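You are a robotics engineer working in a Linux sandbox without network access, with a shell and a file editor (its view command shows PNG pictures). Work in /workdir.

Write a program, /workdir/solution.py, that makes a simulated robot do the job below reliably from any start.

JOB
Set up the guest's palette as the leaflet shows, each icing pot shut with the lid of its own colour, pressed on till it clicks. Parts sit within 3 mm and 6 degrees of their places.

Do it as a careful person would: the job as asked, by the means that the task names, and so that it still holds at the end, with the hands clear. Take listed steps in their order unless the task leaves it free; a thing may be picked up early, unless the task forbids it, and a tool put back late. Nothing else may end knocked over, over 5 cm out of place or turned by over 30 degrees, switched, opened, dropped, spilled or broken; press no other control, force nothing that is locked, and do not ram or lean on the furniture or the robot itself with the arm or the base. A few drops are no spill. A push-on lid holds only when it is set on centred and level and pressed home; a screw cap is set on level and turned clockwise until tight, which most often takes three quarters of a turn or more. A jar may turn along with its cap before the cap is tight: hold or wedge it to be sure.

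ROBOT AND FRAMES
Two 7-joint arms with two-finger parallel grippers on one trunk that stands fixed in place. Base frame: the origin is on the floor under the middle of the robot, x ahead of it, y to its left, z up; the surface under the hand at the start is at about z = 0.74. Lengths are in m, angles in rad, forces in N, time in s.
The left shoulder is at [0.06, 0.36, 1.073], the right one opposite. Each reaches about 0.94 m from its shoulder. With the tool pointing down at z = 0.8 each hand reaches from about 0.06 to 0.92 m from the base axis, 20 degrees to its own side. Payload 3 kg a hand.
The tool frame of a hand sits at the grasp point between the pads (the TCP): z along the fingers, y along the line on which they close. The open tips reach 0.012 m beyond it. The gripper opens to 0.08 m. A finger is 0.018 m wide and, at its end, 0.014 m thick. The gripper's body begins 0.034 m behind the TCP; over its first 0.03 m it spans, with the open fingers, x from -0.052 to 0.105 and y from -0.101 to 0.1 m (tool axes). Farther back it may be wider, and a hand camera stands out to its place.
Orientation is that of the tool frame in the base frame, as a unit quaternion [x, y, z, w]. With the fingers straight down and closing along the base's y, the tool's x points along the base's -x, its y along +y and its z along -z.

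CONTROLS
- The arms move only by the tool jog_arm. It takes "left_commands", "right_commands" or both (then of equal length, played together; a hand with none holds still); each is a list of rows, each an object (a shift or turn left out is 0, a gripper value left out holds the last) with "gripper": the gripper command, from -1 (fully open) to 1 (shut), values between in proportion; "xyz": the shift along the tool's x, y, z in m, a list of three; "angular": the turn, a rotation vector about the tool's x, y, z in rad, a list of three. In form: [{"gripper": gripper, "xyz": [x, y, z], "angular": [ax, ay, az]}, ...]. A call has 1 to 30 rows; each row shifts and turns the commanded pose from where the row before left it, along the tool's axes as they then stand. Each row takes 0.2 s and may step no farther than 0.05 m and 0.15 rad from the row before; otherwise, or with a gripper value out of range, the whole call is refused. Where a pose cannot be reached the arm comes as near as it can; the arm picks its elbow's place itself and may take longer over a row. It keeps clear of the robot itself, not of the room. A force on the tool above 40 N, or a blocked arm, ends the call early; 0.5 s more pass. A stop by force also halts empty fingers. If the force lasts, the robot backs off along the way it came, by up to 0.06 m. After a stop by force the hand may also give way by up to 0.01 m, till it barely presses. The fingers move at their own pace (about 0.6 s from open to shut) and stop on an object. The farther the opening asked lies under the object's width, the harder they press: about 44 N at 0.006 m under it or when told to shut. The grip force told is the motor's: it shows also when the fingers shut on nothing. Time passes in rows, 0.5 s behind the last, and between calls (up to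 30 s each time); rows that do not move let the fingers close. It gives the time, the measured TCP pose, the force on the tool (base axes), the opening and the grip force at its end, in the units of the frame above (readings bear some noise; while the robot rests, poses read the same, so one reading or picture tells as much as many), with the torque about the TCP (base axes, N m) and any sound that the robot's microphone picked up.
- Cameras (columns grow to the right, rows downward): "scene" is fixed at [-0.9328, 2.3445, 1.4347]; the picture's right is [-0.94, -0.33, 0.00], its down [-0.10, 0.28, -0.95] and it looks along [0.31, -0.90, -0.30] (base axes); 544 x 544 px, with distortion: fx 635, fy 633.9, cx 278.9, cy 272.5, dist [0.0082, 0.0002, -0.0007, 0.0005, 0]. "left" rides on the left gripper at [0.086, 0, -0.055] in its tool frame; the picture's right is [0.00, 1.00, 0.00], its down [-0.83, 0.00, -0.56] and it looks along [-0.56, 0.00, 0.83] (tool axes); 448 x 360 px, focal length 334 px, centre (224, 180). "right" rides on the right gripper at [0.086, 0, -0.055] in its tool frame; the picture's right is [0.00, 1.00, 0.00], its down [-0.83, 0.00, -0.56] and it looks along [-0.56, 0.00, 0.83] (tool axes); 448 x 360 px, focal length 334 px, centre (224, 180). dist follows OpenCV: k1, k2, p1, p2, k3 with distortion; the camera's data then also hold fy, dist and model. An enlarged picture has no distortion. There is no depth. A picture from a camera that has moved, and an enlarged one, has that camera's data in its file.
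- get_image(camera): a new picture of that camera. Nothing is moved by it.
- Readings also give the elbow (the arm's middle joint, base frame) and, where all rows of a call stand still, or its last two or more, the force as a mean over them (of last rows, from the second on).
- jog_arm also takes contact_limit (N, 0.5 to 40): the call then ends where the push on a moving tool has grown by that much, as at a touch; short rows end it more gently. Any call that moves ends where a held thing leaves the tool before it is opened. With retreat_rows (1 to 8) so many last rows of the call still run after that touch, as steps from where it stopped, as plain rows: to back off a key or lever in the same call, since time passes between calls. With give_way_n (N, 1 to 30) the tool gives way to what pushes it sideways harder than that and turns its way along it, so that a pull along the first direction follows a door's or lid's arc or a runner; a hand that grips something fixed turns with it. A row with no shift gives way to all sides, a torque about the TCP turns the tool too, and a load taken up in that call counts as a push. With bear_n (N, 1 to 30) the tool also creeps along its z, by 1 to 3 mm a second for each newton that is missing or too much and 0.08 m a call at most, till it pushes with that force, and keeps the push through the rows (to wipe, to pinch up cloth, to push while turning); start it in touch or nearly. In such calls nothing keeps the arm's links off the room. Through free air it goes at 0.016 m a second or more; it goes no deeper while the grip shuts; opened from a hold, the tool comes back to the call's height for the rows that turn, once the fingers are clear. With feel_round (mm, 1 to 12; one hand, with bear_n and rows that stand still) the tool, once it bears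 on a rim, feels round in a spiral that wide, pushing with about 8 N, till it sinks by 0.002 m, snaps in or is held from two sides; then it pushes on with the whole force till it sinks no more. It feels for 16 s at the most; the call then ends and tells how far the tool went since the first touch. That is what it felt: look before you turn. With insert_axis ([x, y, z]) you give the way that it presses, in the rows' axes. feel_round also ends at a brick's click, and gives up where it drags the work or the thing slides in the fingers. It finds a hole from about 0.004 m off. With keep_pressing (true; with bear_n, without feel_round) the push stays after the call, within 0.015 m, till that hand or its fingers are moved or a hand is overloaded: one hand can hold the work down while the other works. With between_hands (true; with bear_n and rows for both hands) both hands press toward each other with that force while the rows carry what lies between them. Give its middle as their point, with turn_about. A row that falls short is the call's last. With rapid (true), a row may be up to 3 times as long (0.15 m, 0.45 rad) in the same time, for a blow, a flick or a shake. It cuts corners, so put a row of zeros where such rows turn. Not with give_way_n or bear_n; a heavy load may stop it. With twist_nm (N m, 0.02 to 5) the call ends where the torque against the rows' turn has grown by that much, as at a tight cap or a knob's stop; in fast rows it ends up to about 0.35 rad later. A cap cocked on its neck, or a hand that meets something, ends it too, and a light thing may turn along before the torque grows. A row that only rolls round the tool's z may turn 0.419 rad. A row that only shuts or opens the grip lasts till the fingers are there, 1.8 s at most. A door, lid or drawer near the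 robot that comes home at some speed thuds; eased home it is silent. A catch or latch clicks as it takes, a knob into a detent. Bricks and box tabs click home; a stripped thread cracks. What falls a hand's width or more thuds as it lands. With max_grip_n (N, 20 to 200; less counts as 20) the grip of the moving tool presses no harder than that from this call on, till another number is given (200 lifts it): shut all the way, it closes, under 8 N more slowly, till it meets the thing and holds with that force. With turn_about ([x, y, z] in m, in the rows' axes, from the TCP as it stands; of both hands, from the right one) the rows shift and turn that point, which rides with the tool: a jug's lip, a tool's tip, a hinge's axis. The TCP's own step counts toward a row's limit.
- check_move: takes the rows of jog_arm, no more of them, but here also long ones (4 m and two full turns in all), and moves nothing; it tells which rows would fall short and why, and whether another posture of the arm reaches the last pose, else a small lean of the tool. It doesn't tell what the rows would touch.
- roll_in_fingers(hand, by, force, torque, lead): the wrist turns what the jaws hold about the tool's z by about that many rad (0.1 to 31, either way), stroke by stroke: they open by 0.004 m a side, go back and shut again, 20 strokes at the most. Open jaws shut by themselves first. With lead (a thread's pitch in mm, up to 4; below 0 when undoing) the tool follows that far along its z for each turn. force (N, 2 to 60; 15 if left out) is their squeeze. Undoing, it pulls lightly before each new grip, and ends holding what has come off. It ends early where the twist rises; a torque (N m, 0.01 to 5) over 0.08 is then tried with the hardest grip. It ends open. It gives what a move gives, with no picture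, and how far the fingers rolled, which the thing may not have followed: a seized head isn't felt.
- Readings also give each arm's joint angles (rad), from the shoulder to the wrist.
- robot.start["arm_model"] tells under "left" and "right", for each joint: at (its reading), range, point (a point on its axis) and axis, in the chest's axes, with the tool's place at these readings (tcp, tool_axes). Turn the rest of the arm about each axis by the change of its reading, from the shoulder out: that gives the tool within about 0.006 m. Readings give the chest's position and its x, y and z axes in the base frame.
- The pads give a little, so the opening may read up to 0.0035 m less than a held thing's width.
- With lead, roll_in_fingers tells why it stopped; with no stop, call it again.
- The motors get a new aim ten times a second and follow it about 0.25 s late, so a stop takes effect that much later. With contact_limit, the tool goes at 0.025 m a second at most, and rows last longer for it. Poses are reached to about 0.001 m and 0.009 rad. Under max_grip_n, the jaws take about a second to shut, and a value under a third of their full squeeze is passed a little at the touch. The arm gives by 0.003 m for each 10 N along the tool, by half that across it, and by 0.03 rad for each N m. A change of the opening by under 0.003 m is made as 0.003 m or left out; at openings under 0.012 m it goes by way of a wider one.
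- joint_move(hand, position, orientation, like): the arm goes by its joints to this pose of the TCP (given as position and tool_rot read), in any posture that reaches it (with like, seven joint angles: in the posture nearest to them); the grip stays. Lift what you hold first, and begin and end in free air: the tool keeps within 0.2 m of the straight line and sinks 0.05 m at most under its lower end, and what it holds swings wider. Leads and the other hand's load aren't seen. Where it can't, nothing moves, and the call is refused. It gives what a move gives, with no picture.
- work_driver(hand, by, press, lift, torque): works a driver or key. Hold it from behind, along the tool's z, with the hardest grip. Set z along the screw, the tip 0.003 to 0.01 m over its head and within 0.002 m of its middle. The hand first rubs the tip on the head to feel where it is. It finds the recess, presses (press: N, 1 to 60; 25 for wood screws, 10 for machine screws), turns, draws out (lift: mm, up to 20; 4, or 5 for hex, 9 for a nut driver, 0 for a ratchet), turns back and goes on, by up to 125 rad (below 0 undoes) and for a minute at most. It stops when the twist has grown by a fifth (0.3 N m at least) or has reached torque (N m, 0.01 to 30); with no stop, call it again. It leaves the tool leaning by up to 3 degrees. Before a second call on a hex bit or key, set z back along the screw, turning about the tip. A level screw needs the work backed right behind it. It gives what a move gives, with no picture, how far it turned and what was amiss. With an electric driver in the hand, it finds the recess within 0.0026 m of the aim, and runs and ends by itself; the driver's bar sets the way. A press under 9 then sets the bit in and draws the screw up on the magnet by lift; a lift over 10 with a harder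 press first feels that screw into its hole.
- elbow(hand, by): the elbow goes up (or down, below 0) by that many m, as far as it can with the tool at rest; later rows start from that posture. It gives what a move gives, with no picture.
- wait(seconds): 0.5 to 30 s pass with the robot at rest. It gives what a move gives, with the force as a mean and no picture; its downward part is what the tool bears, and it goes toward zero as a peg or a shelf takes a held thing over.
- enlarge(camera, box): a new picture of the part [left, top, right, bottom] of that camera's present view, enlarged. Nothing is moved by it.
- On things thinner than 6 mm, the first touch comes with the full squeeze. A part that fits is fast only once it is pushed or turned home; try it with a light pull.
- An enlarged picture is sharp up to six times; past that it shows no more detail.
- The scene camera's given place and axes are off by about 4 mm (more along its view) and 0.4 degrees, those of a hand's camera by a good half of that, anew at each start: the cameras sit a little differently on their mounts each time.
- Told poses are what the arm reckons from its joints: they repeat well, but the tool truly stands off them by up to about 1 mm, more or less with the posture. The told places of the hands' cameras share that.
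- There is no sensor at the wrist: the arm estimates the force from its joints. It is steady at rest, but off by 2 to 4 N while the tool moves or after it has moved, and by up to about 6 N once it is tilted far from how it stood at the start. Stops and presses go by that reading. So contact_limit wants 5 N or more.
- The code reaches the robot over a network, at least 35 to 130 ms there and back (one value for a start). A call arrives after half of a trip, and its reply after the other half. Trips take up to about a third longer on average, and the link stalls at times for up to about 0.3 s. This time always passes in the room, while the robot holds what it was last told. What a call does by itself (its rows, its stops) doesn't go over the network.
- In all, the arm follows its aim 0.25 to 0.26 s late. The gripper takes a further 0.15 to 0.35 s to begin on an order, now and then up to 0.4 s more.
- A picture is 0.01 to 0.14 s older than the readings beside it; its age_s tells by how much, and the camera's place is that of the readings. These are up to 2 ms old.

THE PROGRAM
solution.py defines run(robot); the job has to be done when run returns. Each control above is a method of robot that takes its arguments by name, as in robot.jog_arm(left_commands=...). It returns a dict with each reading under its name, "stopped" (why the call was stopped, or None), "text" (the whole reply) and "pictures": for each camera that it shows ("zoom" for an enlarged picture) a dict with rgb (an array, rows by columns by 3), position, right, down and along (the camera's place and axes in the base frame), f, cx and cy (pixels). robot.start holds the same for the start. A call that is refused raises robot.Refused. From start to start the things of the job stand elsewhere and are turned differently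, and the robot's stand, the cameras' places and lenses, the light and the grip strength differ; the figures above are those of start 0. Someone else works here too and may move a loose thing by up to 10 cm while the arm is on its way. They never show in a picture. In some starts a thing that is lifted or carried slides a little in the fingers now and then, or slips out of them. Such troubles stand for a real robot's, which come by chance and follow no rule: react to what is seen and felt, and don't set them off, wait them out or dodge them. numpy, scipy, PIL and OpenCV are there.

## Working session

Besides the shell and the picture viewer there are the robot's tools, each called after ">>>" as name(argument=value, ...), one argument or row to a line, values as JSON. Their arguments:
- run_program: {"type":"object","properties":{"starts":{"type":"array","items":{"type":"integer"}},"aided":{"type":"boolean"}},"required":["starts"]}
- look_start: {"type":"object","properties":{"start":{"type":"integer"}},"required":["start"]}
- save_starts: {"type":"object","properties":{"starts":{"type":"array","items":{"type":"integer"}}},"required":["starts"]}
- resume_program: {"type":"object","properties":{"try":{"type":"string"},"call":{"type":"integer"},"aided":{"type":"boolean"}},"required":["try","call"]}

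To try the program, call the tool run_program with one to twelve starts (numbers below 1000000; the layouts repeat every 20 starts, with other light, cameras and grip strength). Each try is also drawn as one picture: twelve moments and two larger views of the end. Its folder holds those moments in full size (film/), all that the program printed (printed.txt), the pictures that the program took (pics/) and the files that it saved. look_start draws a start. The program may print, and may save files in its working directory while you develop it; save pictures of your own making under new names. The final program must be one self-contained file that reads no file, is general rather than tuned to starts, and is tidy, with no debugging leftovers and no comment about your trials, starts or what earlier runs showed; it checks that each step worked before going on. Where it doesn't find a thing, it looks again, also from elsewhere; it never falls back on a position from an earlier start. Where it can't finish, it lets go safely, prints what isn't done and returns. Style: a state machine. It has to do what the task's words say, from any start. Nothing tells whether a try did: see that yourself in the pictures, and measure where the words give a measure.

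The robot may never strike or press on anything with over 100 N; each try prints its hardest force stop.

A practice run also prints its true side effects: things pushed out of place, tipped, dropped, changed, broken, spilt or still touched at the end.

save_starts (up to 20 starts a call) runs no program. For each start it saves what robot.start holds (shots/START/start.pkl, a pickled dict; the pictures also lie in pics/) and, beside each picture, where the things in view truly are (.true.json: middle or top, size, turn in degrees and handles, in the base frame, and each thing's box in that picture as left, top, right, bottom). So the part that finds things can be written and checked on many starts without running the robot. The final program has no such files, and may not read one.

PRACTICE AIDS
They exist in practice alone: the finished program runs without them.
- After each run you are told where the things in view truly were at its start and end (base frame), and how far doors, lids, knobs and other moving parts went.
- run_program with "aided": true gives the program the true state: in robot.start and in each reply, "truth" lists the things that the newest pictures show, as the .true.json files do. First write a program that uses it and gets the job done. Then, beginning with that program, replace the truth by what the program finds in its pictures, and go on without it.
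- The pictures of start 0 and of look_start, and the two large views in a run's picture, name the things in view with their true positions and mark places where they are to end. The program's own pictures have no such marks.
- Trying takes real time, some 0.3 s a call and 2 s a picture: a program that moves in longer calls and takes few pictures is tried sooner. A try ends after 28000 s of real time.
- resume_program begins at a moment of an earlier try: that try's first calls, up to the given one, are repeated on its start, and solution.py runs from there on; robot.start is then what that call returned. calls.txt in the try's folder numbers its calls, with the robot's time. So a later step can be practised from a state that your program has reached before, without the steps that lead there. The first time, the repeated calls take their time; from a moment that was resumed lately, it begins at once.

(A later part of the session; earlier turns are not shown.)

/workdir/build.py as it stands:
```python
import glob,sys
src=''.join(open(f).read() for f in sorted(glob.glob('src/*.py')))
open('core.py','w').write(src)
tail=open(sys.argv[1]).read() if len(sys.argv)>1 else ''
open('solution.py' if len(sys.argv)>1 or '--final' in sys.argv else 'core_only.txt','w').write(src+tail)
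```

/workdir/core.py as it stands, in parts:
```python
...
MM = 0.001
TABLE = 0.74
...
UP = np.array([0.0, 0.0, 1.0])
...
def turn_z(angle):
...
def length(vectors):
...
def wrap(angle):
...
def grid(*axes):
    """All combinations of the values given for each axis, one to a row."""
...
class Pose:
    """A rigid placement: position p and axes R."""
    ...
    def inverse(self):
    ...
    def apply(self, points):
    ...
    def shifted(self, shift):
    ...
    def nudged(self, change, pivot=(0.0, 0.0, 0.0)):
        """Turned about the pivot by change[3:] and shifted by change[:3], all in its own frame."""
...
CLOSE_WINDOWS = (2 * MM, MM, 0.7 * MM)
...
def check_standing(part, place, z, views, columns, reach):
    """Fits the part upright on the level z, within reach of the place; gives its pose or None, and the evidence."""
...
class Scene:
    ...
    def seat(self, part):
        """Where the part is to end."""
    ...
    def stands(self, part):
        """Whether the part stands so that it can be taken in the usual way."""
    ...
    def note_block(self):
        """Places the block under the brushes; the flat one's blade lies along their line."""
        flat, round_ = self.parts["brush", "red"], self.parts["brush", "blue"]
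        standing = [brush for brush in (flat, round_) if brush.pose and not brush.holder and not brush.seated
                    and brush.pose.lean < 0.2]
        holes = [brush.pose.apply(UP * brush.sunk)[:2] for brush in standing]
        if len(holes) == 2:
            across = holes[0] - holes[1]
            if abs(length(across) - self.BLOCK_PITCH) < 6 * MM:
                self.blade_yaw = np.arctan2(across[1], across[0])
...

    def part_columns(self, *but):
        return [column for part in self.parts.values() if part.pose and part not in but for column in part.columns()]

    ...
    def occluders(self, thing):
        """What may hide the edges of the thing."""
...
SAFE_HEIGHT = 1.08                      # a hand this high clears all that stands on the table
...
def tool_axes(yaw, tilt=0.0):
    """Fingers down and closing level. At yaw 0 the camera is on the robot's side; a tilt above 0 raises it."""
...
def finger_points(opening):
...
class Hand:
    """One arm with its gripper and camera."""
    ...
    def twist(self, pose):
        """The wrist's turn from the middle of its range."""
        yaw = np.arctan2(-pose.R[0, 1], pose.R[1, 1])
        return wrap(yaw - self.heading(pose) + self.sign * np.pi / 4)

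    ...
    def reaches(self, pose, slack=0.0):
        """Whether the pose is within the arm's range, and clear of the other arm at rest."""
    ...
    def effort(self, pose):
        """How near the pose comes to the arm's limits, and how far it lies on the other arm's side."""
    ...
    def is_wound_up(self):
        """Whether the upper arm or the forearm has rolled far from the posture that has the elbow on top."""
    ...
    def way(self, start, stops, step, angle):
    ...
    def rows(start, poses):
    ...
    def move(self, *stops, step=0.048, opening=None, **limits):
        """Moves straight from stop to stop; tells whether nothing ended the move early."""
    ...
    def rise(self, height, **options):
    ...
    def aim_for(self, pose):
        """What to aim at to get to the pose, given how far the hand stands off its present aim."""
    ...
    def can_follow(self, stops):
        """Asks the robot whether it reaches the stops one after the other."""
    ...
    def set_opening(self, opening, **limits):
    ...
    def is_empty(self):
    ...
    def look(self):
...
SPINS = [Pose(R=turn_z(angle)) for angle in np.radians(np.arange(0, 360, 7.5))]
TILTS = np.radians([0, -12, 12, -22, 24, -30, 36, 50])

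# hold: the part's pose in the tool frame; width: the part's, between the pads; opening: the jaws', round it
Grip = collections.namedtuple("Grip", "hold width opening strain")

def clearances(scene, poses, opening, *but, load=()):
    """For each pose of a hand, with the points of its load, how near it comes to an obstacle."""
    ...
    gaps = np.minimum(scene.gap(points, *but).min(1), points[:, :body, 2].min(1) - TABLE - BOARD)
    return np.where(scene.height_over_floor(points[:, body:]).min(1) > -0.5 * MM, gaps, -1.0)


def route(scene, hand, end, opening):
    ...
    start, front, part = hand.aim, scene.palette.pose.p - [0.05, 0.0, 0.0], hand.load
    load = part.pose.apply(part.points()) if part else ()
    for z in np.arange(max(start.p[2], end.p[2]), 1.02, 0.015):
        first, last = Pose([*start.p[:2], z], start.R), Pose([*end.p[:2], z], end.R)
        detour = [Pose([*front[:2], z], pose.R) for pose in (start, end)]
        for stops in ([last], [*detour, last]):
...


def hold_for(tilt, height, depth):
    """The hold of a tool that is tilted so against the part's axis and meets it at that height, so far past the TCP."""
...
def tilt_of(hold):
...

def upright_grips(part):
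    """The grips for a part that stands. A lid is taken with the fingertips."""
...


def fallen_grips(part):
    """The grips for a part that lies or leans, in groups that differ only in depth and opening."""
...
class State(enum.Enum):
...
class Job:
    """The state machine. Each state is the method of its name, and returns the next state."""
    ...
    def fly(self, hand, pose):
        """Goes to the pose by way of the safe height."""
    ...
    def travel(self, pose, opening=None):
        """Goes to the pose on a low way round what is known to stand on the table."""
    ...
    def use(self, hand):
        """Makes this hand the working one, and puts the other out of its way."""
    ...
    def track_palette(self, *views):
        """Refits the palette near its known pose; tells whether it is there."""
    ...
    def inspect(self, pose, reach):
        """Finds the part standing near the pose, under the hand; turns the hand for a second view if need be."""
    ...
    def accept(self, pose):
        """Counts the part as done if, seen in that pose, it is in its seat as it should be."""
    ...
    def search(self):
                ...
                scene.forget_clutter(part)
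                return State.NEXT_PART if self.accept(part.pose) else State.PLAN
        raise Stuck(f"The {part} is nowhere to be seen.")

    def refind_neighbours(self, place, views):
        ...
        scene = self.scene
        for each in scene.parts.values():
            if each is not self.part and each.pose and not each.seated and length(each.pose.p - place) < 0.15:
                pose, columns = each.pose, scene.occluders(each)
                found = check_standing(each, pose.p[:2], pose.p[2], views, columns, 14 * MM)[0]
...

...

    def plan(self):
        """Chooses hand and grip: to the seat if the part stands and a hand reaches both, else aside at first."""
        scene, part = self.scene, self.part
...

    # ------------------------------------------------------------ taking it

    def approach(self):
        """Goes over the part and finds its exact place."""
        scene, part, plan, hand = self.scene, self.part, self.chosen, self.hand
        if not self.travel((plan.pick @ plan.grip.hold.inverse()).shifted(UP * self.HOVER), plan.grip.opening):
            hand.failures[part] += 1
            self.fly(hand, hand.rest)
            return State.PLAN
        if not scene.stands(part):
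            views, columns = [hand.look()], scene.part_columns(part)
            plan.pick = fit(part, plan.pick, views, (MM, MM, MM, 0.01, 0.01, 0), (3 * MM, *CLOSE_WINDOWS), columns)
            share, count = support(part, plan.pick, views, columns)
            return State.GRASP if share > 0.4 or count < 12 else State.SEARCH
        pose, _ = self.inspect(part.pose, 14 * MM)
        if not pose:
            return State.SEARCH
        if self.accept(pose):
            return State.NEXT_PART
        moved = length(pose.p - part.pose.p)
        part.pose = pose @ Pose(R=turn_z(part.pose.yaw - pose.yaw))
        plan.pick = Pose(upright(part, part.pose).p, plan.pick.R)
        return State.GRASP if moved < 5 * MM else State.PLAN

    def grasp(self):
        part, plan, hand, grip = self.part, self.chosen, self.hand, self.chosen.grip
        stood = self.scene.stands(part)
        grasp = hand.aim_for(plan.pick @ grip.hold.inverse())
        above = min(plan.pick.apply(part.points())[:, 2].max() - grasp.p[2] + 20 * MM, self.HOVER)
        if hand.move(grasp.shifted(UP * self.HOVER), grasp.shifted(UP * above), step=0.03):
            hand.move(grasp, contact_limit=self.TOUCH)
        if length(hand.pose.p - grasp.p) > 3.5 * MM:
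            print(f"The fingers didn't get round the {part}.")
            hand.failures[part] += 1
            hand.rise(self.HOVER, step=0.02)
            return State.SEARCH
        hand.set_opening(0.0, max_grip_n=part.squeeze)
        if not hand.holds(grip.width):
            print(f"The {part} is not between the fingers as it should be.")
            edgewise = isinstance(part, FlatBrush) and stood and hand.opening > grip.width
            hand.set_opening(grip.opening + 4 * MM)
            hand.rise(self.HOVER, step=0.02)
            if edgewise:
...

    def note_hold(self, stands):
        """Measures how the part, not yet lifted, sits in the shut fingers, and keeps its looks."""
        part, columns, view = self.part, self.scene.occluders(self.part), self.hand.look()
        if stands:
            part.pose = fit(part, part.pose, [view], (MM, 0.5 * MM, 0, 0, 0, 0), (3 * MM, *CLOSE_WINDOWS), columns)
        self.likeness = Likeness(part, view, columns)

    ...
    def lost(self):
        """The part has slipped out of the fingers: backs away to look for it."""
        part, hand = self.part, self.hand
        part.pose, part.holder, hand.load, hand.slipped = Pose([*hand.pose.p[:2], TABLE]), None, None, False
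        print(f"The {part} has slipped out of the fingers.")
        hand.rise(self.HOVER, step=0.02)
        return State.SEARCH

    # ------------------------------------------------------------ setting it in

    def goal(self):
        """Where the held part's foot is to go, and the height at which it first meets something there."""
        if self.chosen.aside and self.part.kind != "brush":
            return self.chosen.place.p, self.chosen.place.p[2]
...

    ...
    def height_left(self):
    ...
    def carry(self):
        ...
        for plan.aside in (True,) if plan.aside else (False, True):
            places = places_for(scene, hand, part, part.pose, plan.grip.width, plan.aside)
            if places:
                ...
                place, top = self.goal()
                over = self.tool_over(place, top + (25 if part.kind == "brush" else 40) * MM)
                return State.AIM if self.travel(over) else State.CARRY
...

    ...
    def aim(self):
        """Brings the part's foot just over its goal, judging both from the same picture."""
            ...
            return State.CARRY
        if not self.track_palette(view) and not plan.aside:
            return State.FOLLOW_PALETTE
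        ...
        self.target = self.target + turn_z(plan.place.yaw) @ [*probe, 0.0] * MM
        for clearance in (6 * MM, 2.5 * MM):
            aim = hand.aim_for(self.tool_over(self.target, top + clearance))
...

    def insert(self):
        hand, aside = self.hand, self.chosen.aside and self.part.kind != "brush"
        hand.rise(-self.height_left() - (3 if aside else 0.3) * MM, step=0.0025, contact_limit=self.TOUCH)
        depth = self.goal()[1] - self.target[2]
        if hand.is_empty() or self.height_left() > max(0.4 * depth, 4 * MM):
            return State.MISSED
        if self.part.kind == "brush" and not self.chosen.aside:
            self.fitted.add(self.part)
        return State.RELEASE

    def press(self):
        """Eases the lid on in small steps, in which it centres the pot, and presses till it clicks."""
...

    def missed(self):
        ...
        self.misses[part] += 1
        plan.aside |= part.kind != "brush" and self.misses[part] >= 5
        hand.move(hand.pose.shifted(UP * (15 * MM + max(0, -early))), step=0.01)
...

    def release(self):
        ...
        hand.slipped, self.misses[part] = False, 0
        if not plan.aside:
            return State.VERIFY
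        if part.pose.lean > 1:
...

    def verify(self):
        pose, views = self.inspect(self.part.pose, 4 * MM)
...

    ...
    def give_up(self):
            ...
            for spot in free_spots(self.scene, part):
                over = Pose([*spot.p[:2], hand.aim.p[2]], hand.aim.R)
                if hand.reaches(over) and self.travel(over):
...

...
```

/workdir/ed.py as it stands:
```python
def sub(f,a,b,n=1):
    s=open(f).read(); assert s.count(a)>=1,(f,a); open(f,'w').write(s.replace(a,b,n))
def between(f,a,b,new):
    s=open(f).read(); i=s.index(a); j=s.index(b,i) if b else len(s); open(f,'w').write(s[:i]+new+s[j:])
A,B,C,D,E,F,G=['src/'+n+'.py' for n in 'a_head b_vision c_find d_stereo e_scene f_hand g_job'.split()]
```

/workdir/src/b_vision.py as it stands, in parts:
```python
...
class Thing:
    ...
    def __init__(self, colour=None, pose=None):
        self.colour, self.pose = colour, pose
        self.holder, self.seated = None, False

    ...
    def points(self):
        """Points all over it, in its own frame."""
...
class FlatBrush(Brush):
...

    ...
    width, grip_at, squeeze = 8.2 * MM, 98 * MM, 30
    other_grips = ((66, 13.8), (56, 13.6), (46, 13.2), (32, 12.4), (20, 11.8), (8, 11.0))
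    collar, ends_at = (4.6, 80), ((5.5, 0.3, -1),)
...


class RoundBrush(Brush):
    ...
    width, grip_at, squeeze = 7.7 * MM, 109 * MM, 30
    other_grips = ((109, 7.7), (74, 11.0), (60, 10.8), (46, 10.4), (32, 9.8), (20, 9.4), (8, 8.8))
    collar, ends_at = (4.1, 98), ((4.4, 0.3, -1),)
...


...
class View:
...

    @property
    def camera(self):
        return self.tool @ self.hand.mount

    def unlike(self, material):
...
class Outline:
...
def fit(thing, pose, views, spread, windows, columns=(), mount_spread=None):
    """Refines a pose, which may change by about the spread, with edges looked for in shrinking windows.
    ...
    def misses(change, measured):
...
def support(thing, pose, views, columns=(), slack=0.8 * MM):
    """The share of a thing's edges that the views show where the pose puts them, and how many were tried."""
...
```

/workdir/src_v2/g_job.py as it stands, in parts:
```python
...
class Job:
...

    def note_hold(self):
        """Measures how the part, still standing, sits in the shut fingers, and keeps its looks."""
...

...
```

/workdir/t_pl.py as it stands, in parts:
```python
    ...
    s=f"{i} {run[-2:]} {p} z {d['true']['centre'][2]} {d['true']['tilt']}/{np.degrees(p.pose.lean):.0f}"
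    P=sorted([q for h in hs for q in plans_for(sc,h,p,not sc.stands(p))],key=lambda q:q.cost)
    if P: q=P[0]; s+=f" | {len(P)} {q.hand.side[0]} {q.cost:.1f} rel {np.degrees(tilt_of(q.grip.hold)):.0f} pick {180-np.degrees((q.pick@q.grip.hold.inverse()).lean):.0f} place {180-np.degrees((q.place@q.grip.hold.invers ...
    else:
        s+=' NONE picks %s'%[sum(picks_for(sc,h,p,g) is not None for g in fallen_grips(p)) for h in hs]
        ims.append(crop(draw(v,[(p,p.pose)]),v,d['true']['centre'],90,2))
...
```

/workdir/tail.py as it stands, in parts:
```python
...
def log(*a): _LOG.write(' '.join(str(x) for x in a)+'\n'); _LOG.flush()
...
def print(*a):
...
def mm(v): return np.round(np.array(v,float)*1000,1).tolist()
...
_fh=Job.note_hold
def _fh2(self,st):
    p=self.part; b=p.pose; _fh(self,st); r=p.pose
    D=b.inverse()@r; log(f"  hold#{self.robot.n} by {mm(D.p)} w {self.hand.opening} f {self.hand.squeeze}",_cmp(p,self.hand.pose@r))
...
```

```bash
cd /workdir && python - <<'E'
from ed import *
sub(B,'((66, 13.8), (56, 13.6), (46, 13.2), (32, 12.4), (20, 11.8), (8, 11.0))','((66, 13.8), (56, 13.8), (46, 13.8), (32, 13.6), (20, 13.2), (8, 12.6))')
sub(B,'((109, 7.7), (74, 11.0), (60, 10.8), (46, 10.4), (32, 9.8), (20, 9.4), (8, 8.8))','((109, 7.7), (74, 11), (60, 11), (46, 11), (32, 11), (20, 11), (8, 11))')
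sub(B,'self.holder, self.seated = None, False','self.holder, self.taken, self.seated = None, False, False')
sub(E,'''if brush.pose and not brush.holder and not brush.seated
                    and brush.pose.lean < 0.2]''','''if brush.pose and not brush.taken and brush.pose.lean < 0.2]''')
between(F,'# hold: the part','def clearances','''# hold: the part's pose in the tool frame; width: the part's, between the pads; opening: the jaws', round it;
# usual: whether it is a grip for a standing part, with which it can be fitted for good
Grip = collections.namedtuple("Grip", "hold width opening usual strain")


''')
between(F,'def upright_grips','',r'''def usual_grips(part):
    """The grips for a part that stands. A lid is taken with the fingertips."""
    opening = part.width + (18 if part.kind == "brush" else 13) * MM
    for tilt in TILTS:
        hold, strain = hold_for(tilt, part.grip_at, 0.0), 7 * abs(tilt)
        if part.kind == "lid":
            height = part.grip_at + 9 * MM * abs(np.sin(tilt)) - 4 * MM * (1 - np.cos(tilt))
            hold, strain = hold_for(tilt, height, 8 * MM), 2 * strain
        yield [Grip(hold, part.width, opening, True, strain + 0.5 * (tilt != 0))]


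def other_grips(part, aside):
    """The grips for a part that lies, leans or is hemmed in, in groups that differ only in depth and opening."""
    def has_room(hold, width):
        fingers = (stance(part, hold) @ hold.inverse()).apply(finger_points(width))
        return hold.apply(part.points())[:, 2].min() > -31 * MM and (not aside or fingers[:, 2].min() > 0)

    for (height, width), tilt in itertools.product(np.array(part.other_grips) * MM, np.radians(range(-180, 180, 10))):
        if abs(abs(tilt) - part.pose.lean) < 0.9:
            left_over = abs(tilt + pitch_of(stance(part, hold_for(tilt, height, 0.0))) * aside)
            strain = (3 * abs(tilt) + left_over) * (1 if tilt > 0 else 1.5) + 20 * abs(part.other_grips[0][0] * MM - height)
            holds = [(hold_for(tilt, height, depth * MM), depth) for depth in (2, 6, 8.5, 11)]
            yield [Grip(hold, width, width + margin * MM, False, strain + 0.03 * depth ** 2 + 0.7 * (11 - margin))
                   for hold, depth in holds if has_room(hold, width) for margin in (11, 6)]


def stance(part, hold):
    """How the part, held so, is set on the table: leaning as much as spares the tool its tilt, or else lying."""
    tilt = tilt_of(hold)
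    lean = np.clip(np.clip(tilt, -0.45, 0.7) - tilt, -part.steady, part.steady)
    if abs(tilt + lean) > 1.3 or part.kind == "brush":
        lean = -np.copysign(np.pi / 2, tilt)
    return Pose().nudged(np.array([0, 0, 0, 0, lean, 0]), np.array([np.sign(lean) * part.girth, 0, 0]))


def free_spots(scene, part):
    """Places on the mat round the palette with room for the part, the roomiest first."""
    places = scene.mat + grid(np.arange(-0.16, 0.17, 0.04), np.arange(-0.28, 0.29, 0.04), [0])
    room = np.minimum(scene.gap(places + UP * 5 * MM, part), scene.palette.gap(places))
    merit = room - 0.1 * length(places - [0.4, 0.0, TABLE])
    return [places[i] for i in np.argsort(-merit) if room[i] > part.radius + 12 * MM][:20]


def rate(scene, hand, part, poses, grip, load=()):
    """The poses in which the hand can hold the part with that grip, each with its cost, the best first."""
    from_part = grip.hold.inverse()
    ways = [(pose, pose @ from_part) for pose in poses]
    ways = [(pose, tool) for pose, tool in ways if abs(tool.R[2, 1]) < 0.27 and tool.R[2, 2] < 0.05
            and hand.reaches(tool) and hand.reaches(tool.shifted(UP * 0.06))]
    on_its_pot = part.kind == "lid" and length(poses[0].p - scene.seat(part).p) < 15 * MM
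    but = [part, scene.parts["pot", part.colour]] if on_its_pot else [part]
    gaps = clearances(scene, [tool for _, tool in ways], grip.opening, *but, load=load) / MM
    rated = [(0.03 * max(0, 15 - gap) ** 2 + 2 * max(0, 3 - gap) + hand.effort(tool), pose)
             for (pose, tool), gap in zip(ways, gaps) if gap > (2 if grip.usual else -1)]
    return sorted(rated, key=lambda way: way[0])


def spun(part, pose, grip):
    """The poses that are the same as this one to that grip."""
    return [pose @ spin for spin in SPINS[::24 if isinstance(part, FlatBrush) and grip.usual else 1]]


def upright(part, pose):
    """The upright pose that is gripped at the same point."""
    return Pose(pose.apply(UP * part.grip_at) - UP * part.grip_at, turn_z(pose.yaw))


def release_for(part, width):
    return width + (13 if part.kind == "brush" else 7) * MM


def places_for(scene, hand, part, grip, aside):
    """The poses in which the hand can set the part down, in its seat or aside, with their costs, the best first."""
    grip = grip._replace(opening=release_for(part, grip.width))
    if not aside:
        return rate(scene, hand, part, spun(part, scene.seat(part), grip), grip)
    leaning = stance(part, grip.hold)
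    leaning = leaning.shifted(-leaning.apply(UP * part.height / 2) * [1, 1, 0])
    poses = [Pose(spot) @ spin @ leaning for spot in free_spots(scene, part) for spin in SPINS[::3]]
    places = rate(scene, hand, part, poses, grip, grip.hold.apply(part.points())) if poses else []
    places = [(cost + 6 * length(pose.p - [0.4, 0.0, TABLE]) + 8 * (pose.lean > 1), pose) for cost, pose in places]
    return sorted(places, key=lambda place: place[0])


def picks_for(scene, hand, part, grips):
    """The best of the grips, and the poses in which it can take the part, with their costs, the best first."""
    options = []
    for grip in grips:
        poses = spun(part, upright(part, part.pose) if grip.usual else part.pose, grip)
        picks = [(cost + grip.strain + 5 * (not grip.usual) * (np.pi - (pose @ grip.hold.inverse()).lean), pose)
                 for cost, pose in rate(scene, hand, part, poses, grip)]
        if picks:
            options.append((grip, sorted(picks, key=lambda pick: pick[0])))
    return min(options, key=lambda option: option[1][0][0], default=None)


class Plan:
    """Which hand takes a part with which grip, and the part's poses where it is picked up and set down."""

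    def __init__(self, cost, hand, grip, pick, place, aside):
        self.cost, self.hand, self.grip, self.pick, self.place, self.aside = cost, hand, grip, pick, place, aside


def plans_for(scene, hand, part, usual, aside):
    """A few ways for the hand to bring the part to its seat or, to be taken anew, aside."""
    groups = usual_grips(part) if usual else other_grips(part, aside)
    options = filter(None, (picks_for(scene, hand, part, grips) for grips in groups))
    bias = 0.6 * (length(hand.pose.p - hand.rest.p) < 0.02) + 3 * hand.failures[part]
    plans = []
    for grip, picks in sorted(options, key=lambda option: option[1][0][0]):
        if sum(plan.cost < picks[0][0] + bias for plan in plans) >= 3 or len(plans) >= 15:
            break
        places = places_for(scene, hand, part, grip, aside)[:48]
        pairs = [(pick_cost + place_cost + 0.15 * abs(wrap(pick.yaw - place.yaw)), pick, place)
                 for (pick_cost, pick), (place_cost, place) in itertools.product(picks, places)]
        pairs.sort(key=lambda pair: pair[0])
        plans += [Plan(cost + bias, hand, grip, pick, place, aside) for cost, pick, place in pairs[:120:40]]
    return plans


''')
sub(F,'''            left_over = abs(tilt + pitch_of(stance(part, hold_for(tilt, height, 0.0))) * aside)
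            strain = (3 * abs(tilt) + left_over) * (1 if tilt > 0 else 1.5) + 20 * abs(part.other_grips[0][0] * MM - height)
''','''            strain = (4 if tilt > 0 else 6) * max(0, abs(tilt) - part.steady)
            strain += 20 * abs(part.other_grips[0][0] * MM - height)
''')
sub(F,'''    load = part.pose.apply(part.points()) if part else ()
''','''    load = part.pose.apply(part.points()) if part else ()
    if part and part.kind == "brush":
        load = np.vstack([load, load + UP * 12 * MM])       # room for it to slide in the fingers
''')
sub(F,'> -0.5 * MM, gaps, -1.0)','> -0.5 * MM, gaps, -1.0)')
sub(A,'''    @property
    def yaw(self):
        return np.arctan2(self.R[1, 0], self.R[0, 0])
''','''    @property
    def yaw(self):
        return np.arctan2(-self.R[0, 1], self.R[1, 1])
''')
sub(F,'''        yaw = np.arctan2(-pose.R[0, 1], pose.R[1, 1])
        return wrap(yaw - self.heading''','''        return wrap(pose.yaw - self.heading''')
sub(G,'''    def plan(self):''','''    def ways_to_move(self, part, passes):
        """Takes the best plan that the robot can follow, from the first pass that has one; tells whether it did."""
        for usual, aside in passes:
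            plans = [plan for hand in self.hands for plan in plans_for(self.scene, hand, part, usual, aside)]
            for plan in sorted(plans, key=lambda plan: plan.cost):
                hand = plan.hand
                self.use(hand)
                if hand.is_wound_up():
                    self.fly(hand, Pose([*self.scene.mat[:2], SAFE_HEIGHT], tool_axes(0)))
                pick, place = (pose @ plan.grip.hold.inverse() for pose in (plan.pick, plan.place))
                over_pick, over_place = (pose.shifted(UP * self.HOVER) for pose in (pick, place))
                if hand.can_follow([over_pick, pick, over_pick, over_place, place]):
                    self.part, self.chosen = part, plan
                    return True
        return False

    def plan(self):''')
sub(G,'def ways_to_move','def choose')
between(G,'''        """Chooses hand and grip''','''    # ------------------------------------------------------------ taking it''','''        """Chooses hand and grip: to the seat if that can be done, else aside at first; or makes room for them."""
        scene, part = self.scene, self.part
        passes = [(True, False), (True, True)] * int(scene.stands(part))
        if self.choose(part, passes + [(False, False)] * (part.kind == "brush") + [(False, True)]):
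            return State.APPROACH
        print(f"No hand has a clear way to take the {part}.")
        for neighbour in scene.loose_parts_near(part, 0.09):
            if neighbour.kind != "brush" and scene.stands(neighbour) and self.choose(neighbour, [(True, True)]):
                return State.APPROACH
        return State.SEARCH

''')
sub(E,'''    def part_columns(self''','''    def loose_parts_near(self, place, reach):
        """The parts that are not yet in their seats and lie within reach of the place, the nearest first."""
        loose = [(length((part.pose.p - place)[:2]), part) for part in self.parts.values()
                 if part.pose and not part.seated]
        return [part for distance, part in sorted(loose, key=lambda entry: entry[0]) if distance < reach]

    def part_columns(self''')
sub(G,'''        for neighbour in scene.loose_parts_near(part, 0.09):
            if neighbour.kind != "brush" and scene.stands(neighbour) and self.choose(neighbour, [(True, True)]):
''','''        for other in scene.loose_parts_near(part.pose.apply(UP * part.heart), 0.08):
            if other is not part and scene.stands(other) and self.choose(other, [(True, True)]):
''')
sub(G,'''        for each in scene.parts.values():
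            if each is not self.part and each.pose and not each.seated and length(each.pose.p - place) < 0.15:
''','''        for each in scene.loose_parts_near(place, 0.15):
            if each is not self.part:
''')
between(G,'''    def approach(self):''','''    def note_hold''','''    def approach(self):
        """Goes over the part and finds its exact place."""
        scene, part, plan, hand = self.scene, self.part, self.chosen, self.hand
        if not self.travel((plan.pick @ plan.grip.hold.inverse()).shifted(UP * self.HOVER), plan.grip.opening):
            hand.failures[part] += 1
            self.fly(hand, hand.rest)
            return State.PLAN
        if not plan.grip.usual:
            views, columns = [hand.look()], scene.part_columns(part)
            plan.pick = fit(part, plan.pick, views, (MM, MM, MM, 0.01, 0.01, 0), (3 * MM, *CLOSE_WINDOWS), columns)
            share, count = support(part, plan.pick, views, columns)
            return State.GRASP if share > 0.35 or count < 12 or self.visits[State.APPROACH, part] > 2 else State.SEARCH
        pose, _ = self.inspect(part.pose, 14 * MM)
        if not pose:
            return State.SEARCH
        if self.accept(pose):
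            return State.NEXT_PART
        moved = length(pose.p - part.pose.p)
        part.pose = pose @ Pose(R=turn_z(part.pose.yaw - pose.yaw))
        plan.pick = Pose(upright(part, part.pose).p, plan.pick.R)
        return State.GRASP if moved < 5 * MM else State.NEXT_PART

    def is_still_there(self):
        """A last look at the standing part, from just above it. After several tries the fingers are left to tell."""
        part, place = self.part, self.part.pose.p
        pose, _ = check_standing(part, place[:2], place[2], [self.hand.look()], self.scene.occluders(part), 2 * MM)
        return pose and length(pose.p - place) < 4 * MM or self.visits[State.GRASP, part] > 2

    def grasp(self):
        part, plan, hand, grip = self.part, self.chosen, self.hand, self.chosen.grip
        grasp = hand.aim_for(plan.pick @ grip.hold.inverse())
        above = min(plan.pick.apply(part.points())[:, 2].max() - grasp.p[2] + 20 * MM, self.HOVER)
        if hand.move(grasp.shifted(UP * self.HOVER), grasp.shifted(UP * above), step=0.03):
            if grip.usual and not self.is_still_there():
                return self.back_off(f"The {part} is no longer where it was.")
            hand.move(grasp, contact_limit=self.TOUCH)
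        if length(hand.pose.p - grasp.p) > 3.5 * MM:
            hand.failures[part] += 1
            return self.back_off(f"The fingers didn't get round the {part}.")
        hand.set_opening(0.0, max_grip_n=part.squeeze)
        if not hand.holds(grip.width):
            edgewise = isinstance(part, FlatBrush) and grip.usual and hand.opening > grip.width
            hand.set_opening(grip.opening + 4 * MM)
            state = self.back_off(f"The {part} is not between the fingers as it should be.")
            if edgewise:
                part.pose = part.pose @ Pose(R=turn_z(np.pi / 3))
            return State.PLAN if edgewise else state
        part.pose = Pose((hand.pose.inverse() @ plan.pick).p * [1, 0, 1], grip.hold.R)
        part.holder, part.taken, hand.load = hand, True, part
        self.fitted.discard(part)
        if part.kind != "brush":
            self.note_hold()
        hand.rise(36 * MM if part.kind == "brush" and grip.usual else 20 * MM, step=0.02)
        return State.CARRY

    def back_off(self, trouble):
        print(trouble)
        self.hand.rise(self.HOVER, step=0.02)
        return State.SEARCH

''')
sub(G,'def note_hold(self, stands):','def note_hold(self):')
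sub(G,'''        if stands:
            part.pose = fit(part, part.pose, [view], (MM''','''        if self.chosen.grip.usual:
            part.pose = fit(part, part.pose, [view], (MM''')
between(G,'''        """The part has slipped out''','''    # ------------------------------------------------------------ setting it in''','''        part, hand = self.part, self.hand
        part.pose, part.holder, hand.load, hand.slipped = Pose([*hand.pose.p[:2], TABLE]), None, None, False
        return self.back_off(f"The {part} has slipped out of the fingers.")

''')
sub(G,'if self.chosen.aside and self.part.kind != "brush":','if self.chosen.aside:')
sub(G,'places_for(scene, hand, part, part.pose, plan.grip.width, plan.aside)','places_for(scene, hand, part, plan.grip._replace(hold=part.pose), plan.aside)')
sub(G,'(25 if part.kind == "brush" else 40)','(30 if part.kind == "brush" else 40)')
sub(G,'if not self.track_palette(view) and not plan.aside:','if not self.track_palette(view) and plan.grip.usual and not plan.aside:')
between(G,'''    def insert(self):''','''    def press(self):''','''    def insert(self):
        hand, plan = self.hand, self.chosen
        hand.rise(-self.height_left() - (3 if plan.aside else 0.3) * MM, step=0.0025, contact_limit=self.TOUCH)
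        depth = self.goal()[1] - self.target[2]
        if hand.is_empty() or self.height_left() > max(0.4 * depth, 4 * MM):
            return State.MISSED
        if plan.grip.usual and not plan.aside:
            self.fitted.add(self.part)
        return State.RELEASE

''')
sub(G,'plan.aside |= part.kind != "brush" and self.misses[part] >= 5','plan.aside |= self.misses[part] >= 5 and part.kind != "brush"')
between(G,'''        if not plan.aside:
            return State.VERIFY''','''    def verify''','''        if plan.aside:
            part.pose = Pose([*part.pose.apply(UP * part.heart * (part.pose.lean > 1))[:2], TABLE])
            return State.SEARCH if plan.place.lean > 1 else State.NEXT_PART
        if isinstance(part, FlatBrush) and not plan.grip.usual:
            part.pose = part.pose @ Pose(R=turn_z(np.pi / 2))       # it lay with its blade across the fingers
            return State.PLAN
        return State.VERIFY

''')
sub(G,'over = Pose([*spot.p[:2], hand.aim.p[2]], hand.aim.R)','over = Pose([*spot[:2], hand.aim.p[2]], hand.aim.R)')
sub('tail.py','''def _fh2(self,st):
    p=self.part; b=p.pose; _fh(self,st)''','''def _fh2(self):
    p=self.part; b=p.pose; _fh(self)''')
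sub('t_pl.py','''    P=sorted([q for h in hs for q in plans_for(sc,h,p,not sc.stands(p))],key=lambda q:q.cost)
''','''    for u,a in [(True,False),(True,True)]*int(sc.stands(p))+[(False,False)]*(p.kind=='brush')+[(False,True)]:
        P=sorted([q for h in hs for q in plans_for(sc,h,p,u,a)],key=lambda q:q.cost)
        if P: s+=f' {u:d}{a:d}'; break
''')
sub('t_pl.py','fallen_grips(p)','other_grips(p,True)')
E
python t_pl.py 1 2 4 5 6 7 9 10 12 13 14 19 22 24 26 27 28
```

```text
1 12 white shaker z 0.759 88/88 01 | 31 r 6.9 rel 70 pick 18 place 59 lean 11 tcp [ 2.  0. 51.] m 11 11s
2 12 teal lid z 0.756 20/20 01 | 21 r 9.0 rel 0 pick 20 place 0 lean 0 tcp [ 0.  0. 16.] m 11 3s
4 12 green pot z 0.764 90/92 01 | 30 r 9.4 rel 70 pick 27 place 41 lean 29 tcp [6. 0. 9.] m 11 10s
5 12 pink lid z 0.753 20/19 01 | 30 r 6.6 rel -20 pick 2 place 20 lean 0 tcp [-4.  0. 16.] m 11 4s
6 12 red brush z 0.76 100/100 00 | 3 l 27.3 rel 70 pick 34 place 70 lean 0 tcp [10.  0. 36.] m 11 6s
7 12 blue brush z 0.761 80/79 00 | 18 l 8.6 rel 70 pick 12 place 70 lean 0 tcp [  6.   0. 111.] m 11 7s
9 13 white shaker z 0.755 89/90 01 | 19 r 17.8 rel 90 pick 0 place 0 lean 90 tcp [2. 0. 9.] m 11 6s
10 13 purple lid z 0.751 14/14 01 | 21 r 4.1 rel 0 pick 14 place 0 lean 0 tcp [ 0.  0. 14.] m 11 4s
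12 13 green pot z 0.762 98/100 01 | 32 l 8.2 rel 90 pick 10 place 61 lean 29 tcp [ 2.  0. 29.] m 11 10s
13 13 yellow lid z 0.758 24/19 01 | 27 r 7.4 rel 0 pick 19 place 0 lean 0 tcp [ 0.  0. 14.] m 11 4s
14 13 red brush z 0.755 97/98 00 | 7 l 14.5 rel 80 pick 20 place 80 lean 0 tcp [ 8.  0. 67.] m 11 5s
19 15 orange lid z 0.745 0/0 10 | 8 l 7.0 rel -12 pick 12 place 12 lean 0 tcp [-2.  0. 16.] m 13 0s
22 16 orange pot z 0.76 90/90 01 | 31 l 7.9 rel 80 pick 10 place 51 lean 29 tcp [ 2.  0. 29.] m 11 11s
24 16 purple lid z 0.762 5/17 01 | 24 l 8.2 rel 0 pick 17 place 0 lean 0 tcp [ 0.  0. 14.] m 11 3s
26 16 teal pot z 0.76 90/92 01 | 25 l 15.4 rel 90 pick 7 place 61 lean 29 tcp [ 2.  0. 29.] m 11 5s
27 16 green lid z 0.76 0/6 01 | 27 l 7.5 rel 0 pick 6 place 0 lean 0 tcp [ 0.  0. 14.] m 11 4s
28 16 red brush z 0.751 90/89 00 | 1 l 38.9 rel 70 pick 19 place 70 lean 0 tcp [ 8.  0. 35.] m 11 6s
```

```bash
cd /workdir && python - <<'E'
from ed import *
sub(G,'''                return State.NEXT_PART if self.accept(part.pose) else State.PLAN
''','''                self.accept(part.pose)
                return State.NEXT_PART
''')
sub(G,'''            self.fly(hand, hand.rest)
            return State.PLAN''','''            self.fly(hand, hand.rest)
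            return State.NEXT_PART''')
sub(G,'''        for clearance in (6 * MM, 2.5 * MM):''','''        for clearance in (14 * MM,) if plan.aside else (6 * MM, 2.5 * MM):''')
sub(G,'''        if hand.is_empty() or self.height_left() > max(0.4 * depth, 4 * MM):''','''        if hand.is_empty() or self.height_left() > (12 * MM if plan.aside else 0.4 * depth):''')
E
cat > tail_drop.py <<'E'

_rng=None; _DROPPED=set(); _arm=[False]
P_DROP={'pot':.2,'lid':.25,'shaker':.5,'brush':.5}
_travel=Job.travel
def _travel2(self,pose,opening=None):
    global _rng
    if _rng is None: _rng=np.random.default_rng(int(abs(np.sum(self.robot.start['pictures']['left']['rgb'],dtype=np.int64))))
    p=self.hand.load
    if p and p not in _DROPPED:
        _DROPPED.add(p); _arm[0]=_rng.random()<P_DROP[p.kind]
    try: return _travel(self,pose,opening)
    finally: _arm[0]=False
Job.travel=_travel2
_jog=Hand.jog
def _jog2(self,rows,**kw):
    if _arm[0]:
        _arm[0]=False; k=int(_rng.integers(max(len(rows)-2,1))); rows=[dict(r) for r in rows[:k+3]]
        rows[k]['gripper']=1-2*(self.opening+.005)/.08
        _jog(self,rows+[{}]*3); self.slipped=True; self.aim=self.pose; log('FORCED DROP',self.load,k,mm(self.pose.p)); return False
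    return _jog(self,rows,**kw)
Hand.jog=_jog2
_p2=print
def print(*a):
    if 'slipped' in str(a[0]): log('PRINT',*a)
    else: _p2(*a)
E
cat > mk.sh <<'E'
#!/bin/bash
cd /workdir
if [ "$1" = drop ]; then cat tail.py tail_drop.py > /tmp/td.py; python build.py /tmp/td.py; elif [ "$1" = final ]; then python build.py; cp core.py solution.py; else python build.py tail.py; fi; python -c "import solution"; python -m pyflakes core.py 2>/dev/null
E
chmod +x mk.sh; ./mk.sh drop
```

```text
(no output)
```

>>> run_program(
  starts=[24,25,26,27,28,29],
  aided=true,
)

```text
start 24: the program ran to its end; ended at 1298 s after 841 calls; force stops 0; side effects: none; picture: runs/020_start24/film.png
truly, at the start (base frame, m): welled palette middle [0.468, -0.008, 0.757], turned -90.0 degrees; icing pot middle [0.309, 0.113, 0.757], turned 98.0 degrees; icing pot middle [0.301, -0.004, 0.757], turned -50.0 degrees; icing pot middle [0.415, 0.244, 0.757], turned -142.0 degrees; icing pot middle [0.324, 0.261, 0.757], turned -174.0 degrees; icing pot middle [0.61, 0.262, 0.757], turned -22.0 degrees; icing pot middle [0.301, 0.186, 0.757], turned 115.0 degrees; sprinkle shaker middle [0.486, 0.27, 0.77], turned 116.0 degrees; sprinkle shaker middle [0.62, 0.06, 0.77], turned -103.0 degrees; round brush middle [0.576, -0.214, 0.813], turned -90.0 degrees; flat brush middle [0.576, -0.266, 0.806], turned -90.0 degrees; pot lid middle [0.657, -0.347, 0.745], turned -167.0 degrees; pot lid middle [0.671, -0.271, 0.745], turned -112.0 degrees; pot lid middle [0.303, -0.315, 0.745], turned -67.0 degrees; pot lid middle [0.427, -0.219, 0.745], turned -164.0 degrees; pot lid middle [0.501, -0.226, 0.745], turned -84.0 degrees
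truly, at the end (base frame, m): welled palette middle [0.472, -0.007, 0.757], turned -90.0 degrees; icing pot middle [0.53, -0.093, 0.76], turned -52.0 degrees; icing pot middle [0.48, -0.127, 0.76], turned -142.0 degrees; icing pot middle [0.424, -0.104, 0.76], turned 149.0 degrees; icing pot middle [0.395, -0.05, 0.76], turned -22.0 degrees; icing pot middle [0.39, 0.014, 0.76], turned 115.0 degrees; sprinkle shaker middle [0.489, -0.047, 0.773], turned 123.0 degrees; sprinkle shaker middle [0.442, -0.021, 0.773], turned 168.0 degrees; round brush middle [0.41, 0.071, 0.812], turned -82.0 degrees; flat brush middle [0.44, 0.11, 0.806], turned -93.0 degrees; pot lid middle [0.553, -0.034, 0.775], turned -153.0 degrees; pot lid middle [0.53, -0.093, 0.775], turned -148.0 degrees; pot lid middle [0.48, -0.127, 0.775], turned -75.0 degrees; pot lid middle [0.424, -0.104, 0.775], turned -133.0 degrees; pot lid middle [0.395, -0.05, 0.775], turned -142.0 degrees; pot lid middle [0.39, 0.014, 0.775], turned -10.0 degrees
The white shaker is no longer where it was.
The red brush is not between the fingers as it should be.
The red brush is not between the fingers as it should be.
The palette is set up.

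start 25: the program ran to its end; ended at 1836 s after 965 calls; force stops 0; side effects: none; picture: runs/020_start25/film.png
truly, at the start (base frame, m): welled palette middle [0.57, 0.105, 0.757], turned -90.0 degrees; icing pot middle [0.406, 0.276, 0.757], turned 143.0 degrees; icing pot middle [0.624, 0.305, 0.757], turned -169.0 degrees; icing pot middle [0.744, 0.172, 0.757], turned -68.0 degrees; icing pot middle [0.433, 0.371, 0.757], turned -40.0 degrees; icing pot middle [0.738, 0.263, 0.757], turned -69.0 degrees; icing pot middle [0.414, 0.154, 0.757], turned -126.0 degrees; sprinkle shaker middle [0.584, 0.367, 0.77], turned -53.0 degrees; sprinkle shaker middle [0.654, 0.391, 0.77], turned -123.0 degrees; round brush middle [0.654, -0.106, 0.813], turned -125.0 degrees; flat brush middle [0.624, -0.148, 0.806], turned -125.0 degrees; pot lid middle [0.499, -0.183, 0.745], turned 42.0 degrees; pot lid middle [0.719, -0.229, 0.745], turned 8.0 degrees; pot lid middle [0.402, -0.227, 0.745], turned -96.0 degrees; pot lid middle [0.801, -0.144, 0.745], turned -127.0 degrees; pot lid middle [0.423, -0.108, 0.745], turned 77.0 degrees
truly, at the end (base frame, m): welled palette middle [0.572, 0.106, 0.757], turned -90.0 degrees; icing pot middle [0.582, -0.014, 0.76], turned -101.0 degrees; icing pot middle [0.525, 0.007, 0.76], turned -48.0 degrees; icing pot middle [0.495, 0.062, 0.76], turned -79.0 degrees; icing pot middle [0.489, 0.125, 0.76], turned -125.0 degrees; sprinkle shaker middle [0.589, 0.067, 0.773], turned -53.0 degrees; sprinkle shaker middle [0.542, 0.092, 0.773], turned 88.0 degrees; round brush middle [0.547, 0.059, 0.75], turned -127.0 degrees; pot lid middle [0.653, 0.08, 0.775], turned 42.0 degrees; pot lid middle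 [0.631, 0.021, 0.775], turned -32.0 degrees; pot lid middle [0.582, -0.014, 0.775], turned -100.0 degrees; pot lid middle [0.525, 0.007, 0.775], turned -59.0 degrees; pot lid middle [0.495, 0.062, 0.775], turned 84.0 degrees; pot lid middle [0.489, 0.125, 0.775], turned 33.0 degrees
The red brush is not between the fingers as it should be.
No hand has a clear way to take the blue brush.
No hand has a clear way to take the blue brush.
No hand has a clear way to take the blue brush.
No hand has a clear way to take the blue brush.
No hand has a clear way to take the blue brush.
No hand has a clear way to take the blue brush.
No hand has a clear way to take the blue brush.
No hand has a clear way to take the blue brush.
No hand has a clear way to take the blue brush.
No hand has a clear way to take the blue brush.
No hand has a clear way to take the blue brush.
No hand has a clear way to take the blue brush.
No hand has a clear way to take the blue brush.
No hand has a clear way to take the blue brush.
No hand has a clear way to take the blue brush.
Too many tries at PLAN for the blue brush.
Not done: blue brush.

start 26: the program ran to its end; ended at 1036 s after 715 calls; force stops 0; side effects: none; picture: runs/020_start26/film.png
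truly, at the start (base frame, m): welled palette middle [0.62, -0.045, 0.757], turned -90.0 degrees; icing pot middle [0.504, 0.162, 0.757], turned 173.0 degrees; icing pot middle [0.439, -0.07, 0.757], turned 85.0 degrees; icing pot middle [0.642, 0.187, 0.757], turned -40.0 degrees; icing pot middle [0.46, 0.236, 0.757], turned -23.0 degrees; icing pot middle [0.845, 0.238, 0.757], turned -133.0 degrees; icing pot middle [0.437, 0.08, 0.757], turned 99.0 degrees; sprinkle shaker middle [0.807, 0.117, 0.77], turned -152.0 degrees; sprinkle shaker middle [0.776, 0.202, 0.77], turned -112.0 degrees; round brush middle [0.753, -0.263, 0.813], turned -97.0 degrees; flat brush middle [0.747, -0.314, 0.806], turned -97.0 degrees; pot lid middle [0.449, 0.009, 0.745], turned 0.0 degrees; pot lid middle [0.849, -0.302, 0.745], turned 146.0 degrees; pot lid middle [0.591, -0.384, 0.745], turned 37.0 degrees; pot lid middle [0.507, -0.251, 0.745], turned 133.0 degrees; pot lid middle [0.465, -0.383, 0.745], turned -159.0 degrees
truly, at the end (base frame, m): welled palette middle [0.624, -0.044, 0.757], turned -90.0 degrees; icing pot middle [0.705, -0.07, 0.76], turned 175.0 degrees; icing pot middle [0.683, -0.129, 0.76], turned 88.0 degrees; icing pot middle [0.633, -0.165, 0.76], turned -40.0 degrees; icing pot middle [0.577, -0.142, 0.76], turned -27.0 degrees; sprinkle shaker middle [0.642, -0.083, 0.773], turned -129.0 degrees; sprinkle shaker middle [0.594, -0.059, 0.773], turned -61.0 degrees; round brush middle [0.561, 0.033, 0.812], turned -106.0 degrees; flat brush middle [0.59, 0.072, 0.806], turned -90.0 degrees; pot lid middle [0.705, -0.07, 0.775], turned 7.0 degrees; pot lid middle [0.683, -0.129, 0.775], turned 169.0 degrees; pot lid middle [0.633, -0.165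, 0.775], turned 60.0 degrees; pot lid middle [0.577, -0.142, 0.775], turned 76.0 degrees; pot lid middle [0.547, -0.088, 0.775], turned -114.0 degrees; pot lid middle [0.541, -0.024, 0.775], turned 167.0 degrees; roof biscuit middle [0.475, -0.511, 0.744], turned -88.0 degrees
The teal pot is no longer where it was.
The red brush is not between the fingers as it should be.
The palette is set up.

start 27: the program ran to its end; ended at 1364 s after 759 calls; force stops 0; side effects: none; picture: runs/020_start27/film.png
truly, at the start (base frame, m): welled palette middle [0.62, -0.145, 0.757], turned -90.0 degrees; icing pot middle [0.638, 0.096, 0.757], turned -141.0 degrees; icing pot middle [0.474, 0.049, 0.757], turned 80.0 degrees; icing pot middle [0.553, 0.067, 0.757], turned -96.0 degrees; icing pot middle [0.431, 0.129, 0.757], turned -71.0 degrees; icing pot middle [0.538, 0.138, 0.757], turned -36.0 degrees; icing pot middle [0.782, 0.001, 0.757], turned 44.0 degrees; sprinkle shaker middle [0.622, 0.166, 0.77], turned 160.0 degrees; sprinkle shaker middle [0.825, 0.119, 0.77], turned 130.0 degrees; round brush middle [0.733, -0.348, 0.813], turned -98.0 degrees; flat brush middle [0.726, -0.4, 0.806], turned -98.0 degrees; pot lid middle [0.493, -0.444, 0.745], turned 77.0 degrees; pot lid middle [0.87, -0.451, 0.745], turned 75.0 degrees; pot lid middle [0.458, -0.234, 0.745], turned 150.0 degrees; pot lid middle [0.498, -0.354, 0.745], turned 49.0 degrees; pot lid middle [0.448, -0.071, 0.745], turned -133.0 degrees
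truly, at the end (base frame, m): welled palette middle [0.623, -0.144, 0.757], turned -90.0 degrees; icing pot middle [0.704, -0.17, 0.76], turned -149.0 degrees; icing pot middle [0.682, -0.23, 0.76], turned 80.0 degrees; icing pot middle [0.632, -0.264, 0.76], turned -96.0 degrees; icing pot middle [0.576, -0.242, 0.76], turned -94.0 degrees; icing pot middle [0.546, -0.187, 0.76], turned -34.0 degrees; sprinkle shaker middle [0.641, -0.183, 0.773], turned 107.0 degrees; sprinkle shaker middle [0.594, -0.157, 0.773], turned 137.0 degrees; round brush middle [0.595, -0.211, 0.749], turned 94.0 degrees; flat brush middle [0.59, -0.027, 0.806], turned 91.0 degrees; pot lid middle [0.704, -0.17, 0.775], turned 84.0 degrees; pot lid middle [0.682, -0.23, 0.775], turned 75.0 degrees; pot lid middle [0.632, -0.264, 0.775], turned 115.0 degrees; pot lid middle [0.576, -0.242, 0.775], turned 26.0 degrees; pot lid middle [0.546, -0.187, 0.775], turned -79.0 degrees; pot lid middle [0.541, -0.123, 0.775], turned 141.0 degrees
The red brush is no longer where it was.
The red brush is no longer where it was.
No hand has a clear way to take the blue brush.
No hand has a clear way to take the blue brush.
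No hand has a clear way to take the blue brush.
No hand has a clear way to take the blue brush.
No hand has a clear way to take the blue brush.
No hand has a clear way to take the blue brush.
No hand has a clear way to take the blue brush.
No hand has a clear way to take the blue brush.
No hand has a clear way to take the blue brush.
No hand has a clear way to take the blue brush.
No hand has a clear way to take the blue brush.
No hand has a clear way to take the blue brush.
No hand has a clear way to take the blue brush.
No hand has a clear way to take the blue brush.
No hand has a clear way to take the blue brush.
Too many tries at PLAN for the blue brush.
Not done: blue brush.

start 28: the program ran to its end; ended at 877 s after 620 calls; force stops 0; side effects: none; picture: runs/020_start28/film.png
truly, at the start (base frame, m): welled palette middle [0.61, -0.087, 0.757], turned -96.0 degrees; icing pot middle [0.501, 0.198, 0.757], turned 87.0 degrees; icing pot middle [0.416, 0.14, 0.757], turned 94.0 degrees; icing pot middle [0.797, 0.131, 0.757], turned 163.0 degrees; icing pot middle [0.422, -0.065, 0.757], turned 60.0 degrees; icing pot middle [0.427, 0.069, 0.757], turned -152.0 degrees; icing pot middle [0.377, -0.132, 0.757], turned 172.0 degrees; sprinkle shaker middle [0.568, 0.13, 0.77], turned -40.0 degrees; sprinkle shaker middle [0.696, 0.174, 0.77], turned -173.0 degrees; round brush middle [0.612, -0.306, 0.813], turned -93.0 degrees; flat brush middle [0.609, -0.358, 0.806], turned -93.0 degrees; pot lid middle [0.508, -0.405, 0.745], turned 79.0 degrees; pot lid middle [0.499, -0.297, 0.745], turned 160.0 degrees; pot lid middle [0.706, -0.312, 0.745], turned -132.0 degrees; pot lid middle [0.414, -0.221, 0.745], turned 41.0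 degrees; pot lid middle [0.409, -0.413, 0.745], turned -98.0 degrees
truly, at the end (base frame, m): 
Too many tries at CARRY for the purple lid.
Not done: purple lid, green lid, pink lid, yellow lid, white shaker, black shaker, red brush, blue brush.

start 29: the program ran to its end; ended at 1195 s after 695 calls; force stops 0; side effects: none; picture: runs/020_start29/film.png
truly, at the start (base frame, m): welled palette middle [0.472, -0.163, 0.757], turned -90.0 degrees; icing pot middle [0.483, 0.047, 0.757], turned -118.0 degrees; icing pot middle [0.396, 0.079, 0.757], turned 63.0 degrees; icing pot middle [0.595, 0.057, 0.757], turned -154.0 degrees; icing pot middle [0.322, 0.083, 0.757], turned -105.0 degrees; icing pot middle [0.313, 0.018, 0.757], turned 170.0 degrees; icing pot middle [0.645, -0.205, 0.757], turned -172.0 degrees; sprinkle shaker middle [0.316, -0.096, 0.77], turned -175.0 degrees; sprinkle shaker middle [0.688, 0.163, 0.77], turned -153.0 degrees; round brush middle [0.575, -0.359, 0.813], turned -90.0 degrees; flat brush middle [0.575, -0.411, 0.806], turned -90.0 degrees; pot lid middle [0.385, -0.394, 0.745], turned 64.0 degrees; pot lid middle [0.309, -0.243, 0.745], turned 161.0 degrees; pot lid middle [0.492, -0.399, 0.745], turned -68.0 degrees; pot lid middle [0.506, -0.489, 0.745], turned -79.0 degrees; pot lid middle [0.313, -0.488, 0.745], turned 141.0 degrees
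truly, at the end (base frame, m): welled palette middle [0.474, -0.163, 0.757], turned -89.0 degrees; icing pot middle [0.533, -0.248, 0.76], turned 56.0 degrees; icing pot middle [0.483, -0.284, 0.76], turned -153.0 degrees; sprinkle shaker middle [0.278, -0.113, 0.755], turned 115.0 degrees; round brush middle [0.575, -0.359, 0.813], turned -90.0 degrees; flat brush middle [0.575, -0.411, 0.806], turned -90.0 degrees; pot lid middle [0.533, -0.248, 0.775], turned 176.0 degrees; pot lid middle [0.483, -0.284, 0.775], turned -113.0 degrees; roof biscuit middle [0.325, -0.611, 0.744], turned -88.0 degrees; roof biscuit middle [0.412, -0.609, 0.744], turned -92.0 degrees; wall biscuit middle [0.487, -0.61, 0.778], turned -90.0 degrees; wall biscuit middle [0.529, -0.61, 0.778], turned -90.0 degrees; gable biscuit middle [0.571, -0.61, 0.807], turned -90.0 degrees; wall rack middle [0.55, -0.61, 0.748], turned -90.0 degrees
The green lid is no longer where it was.
The fingers didn't get round the white shaker.
The black shaker is nowhere to be seen.
Not done: black shaker, red brush, blue brush.
```

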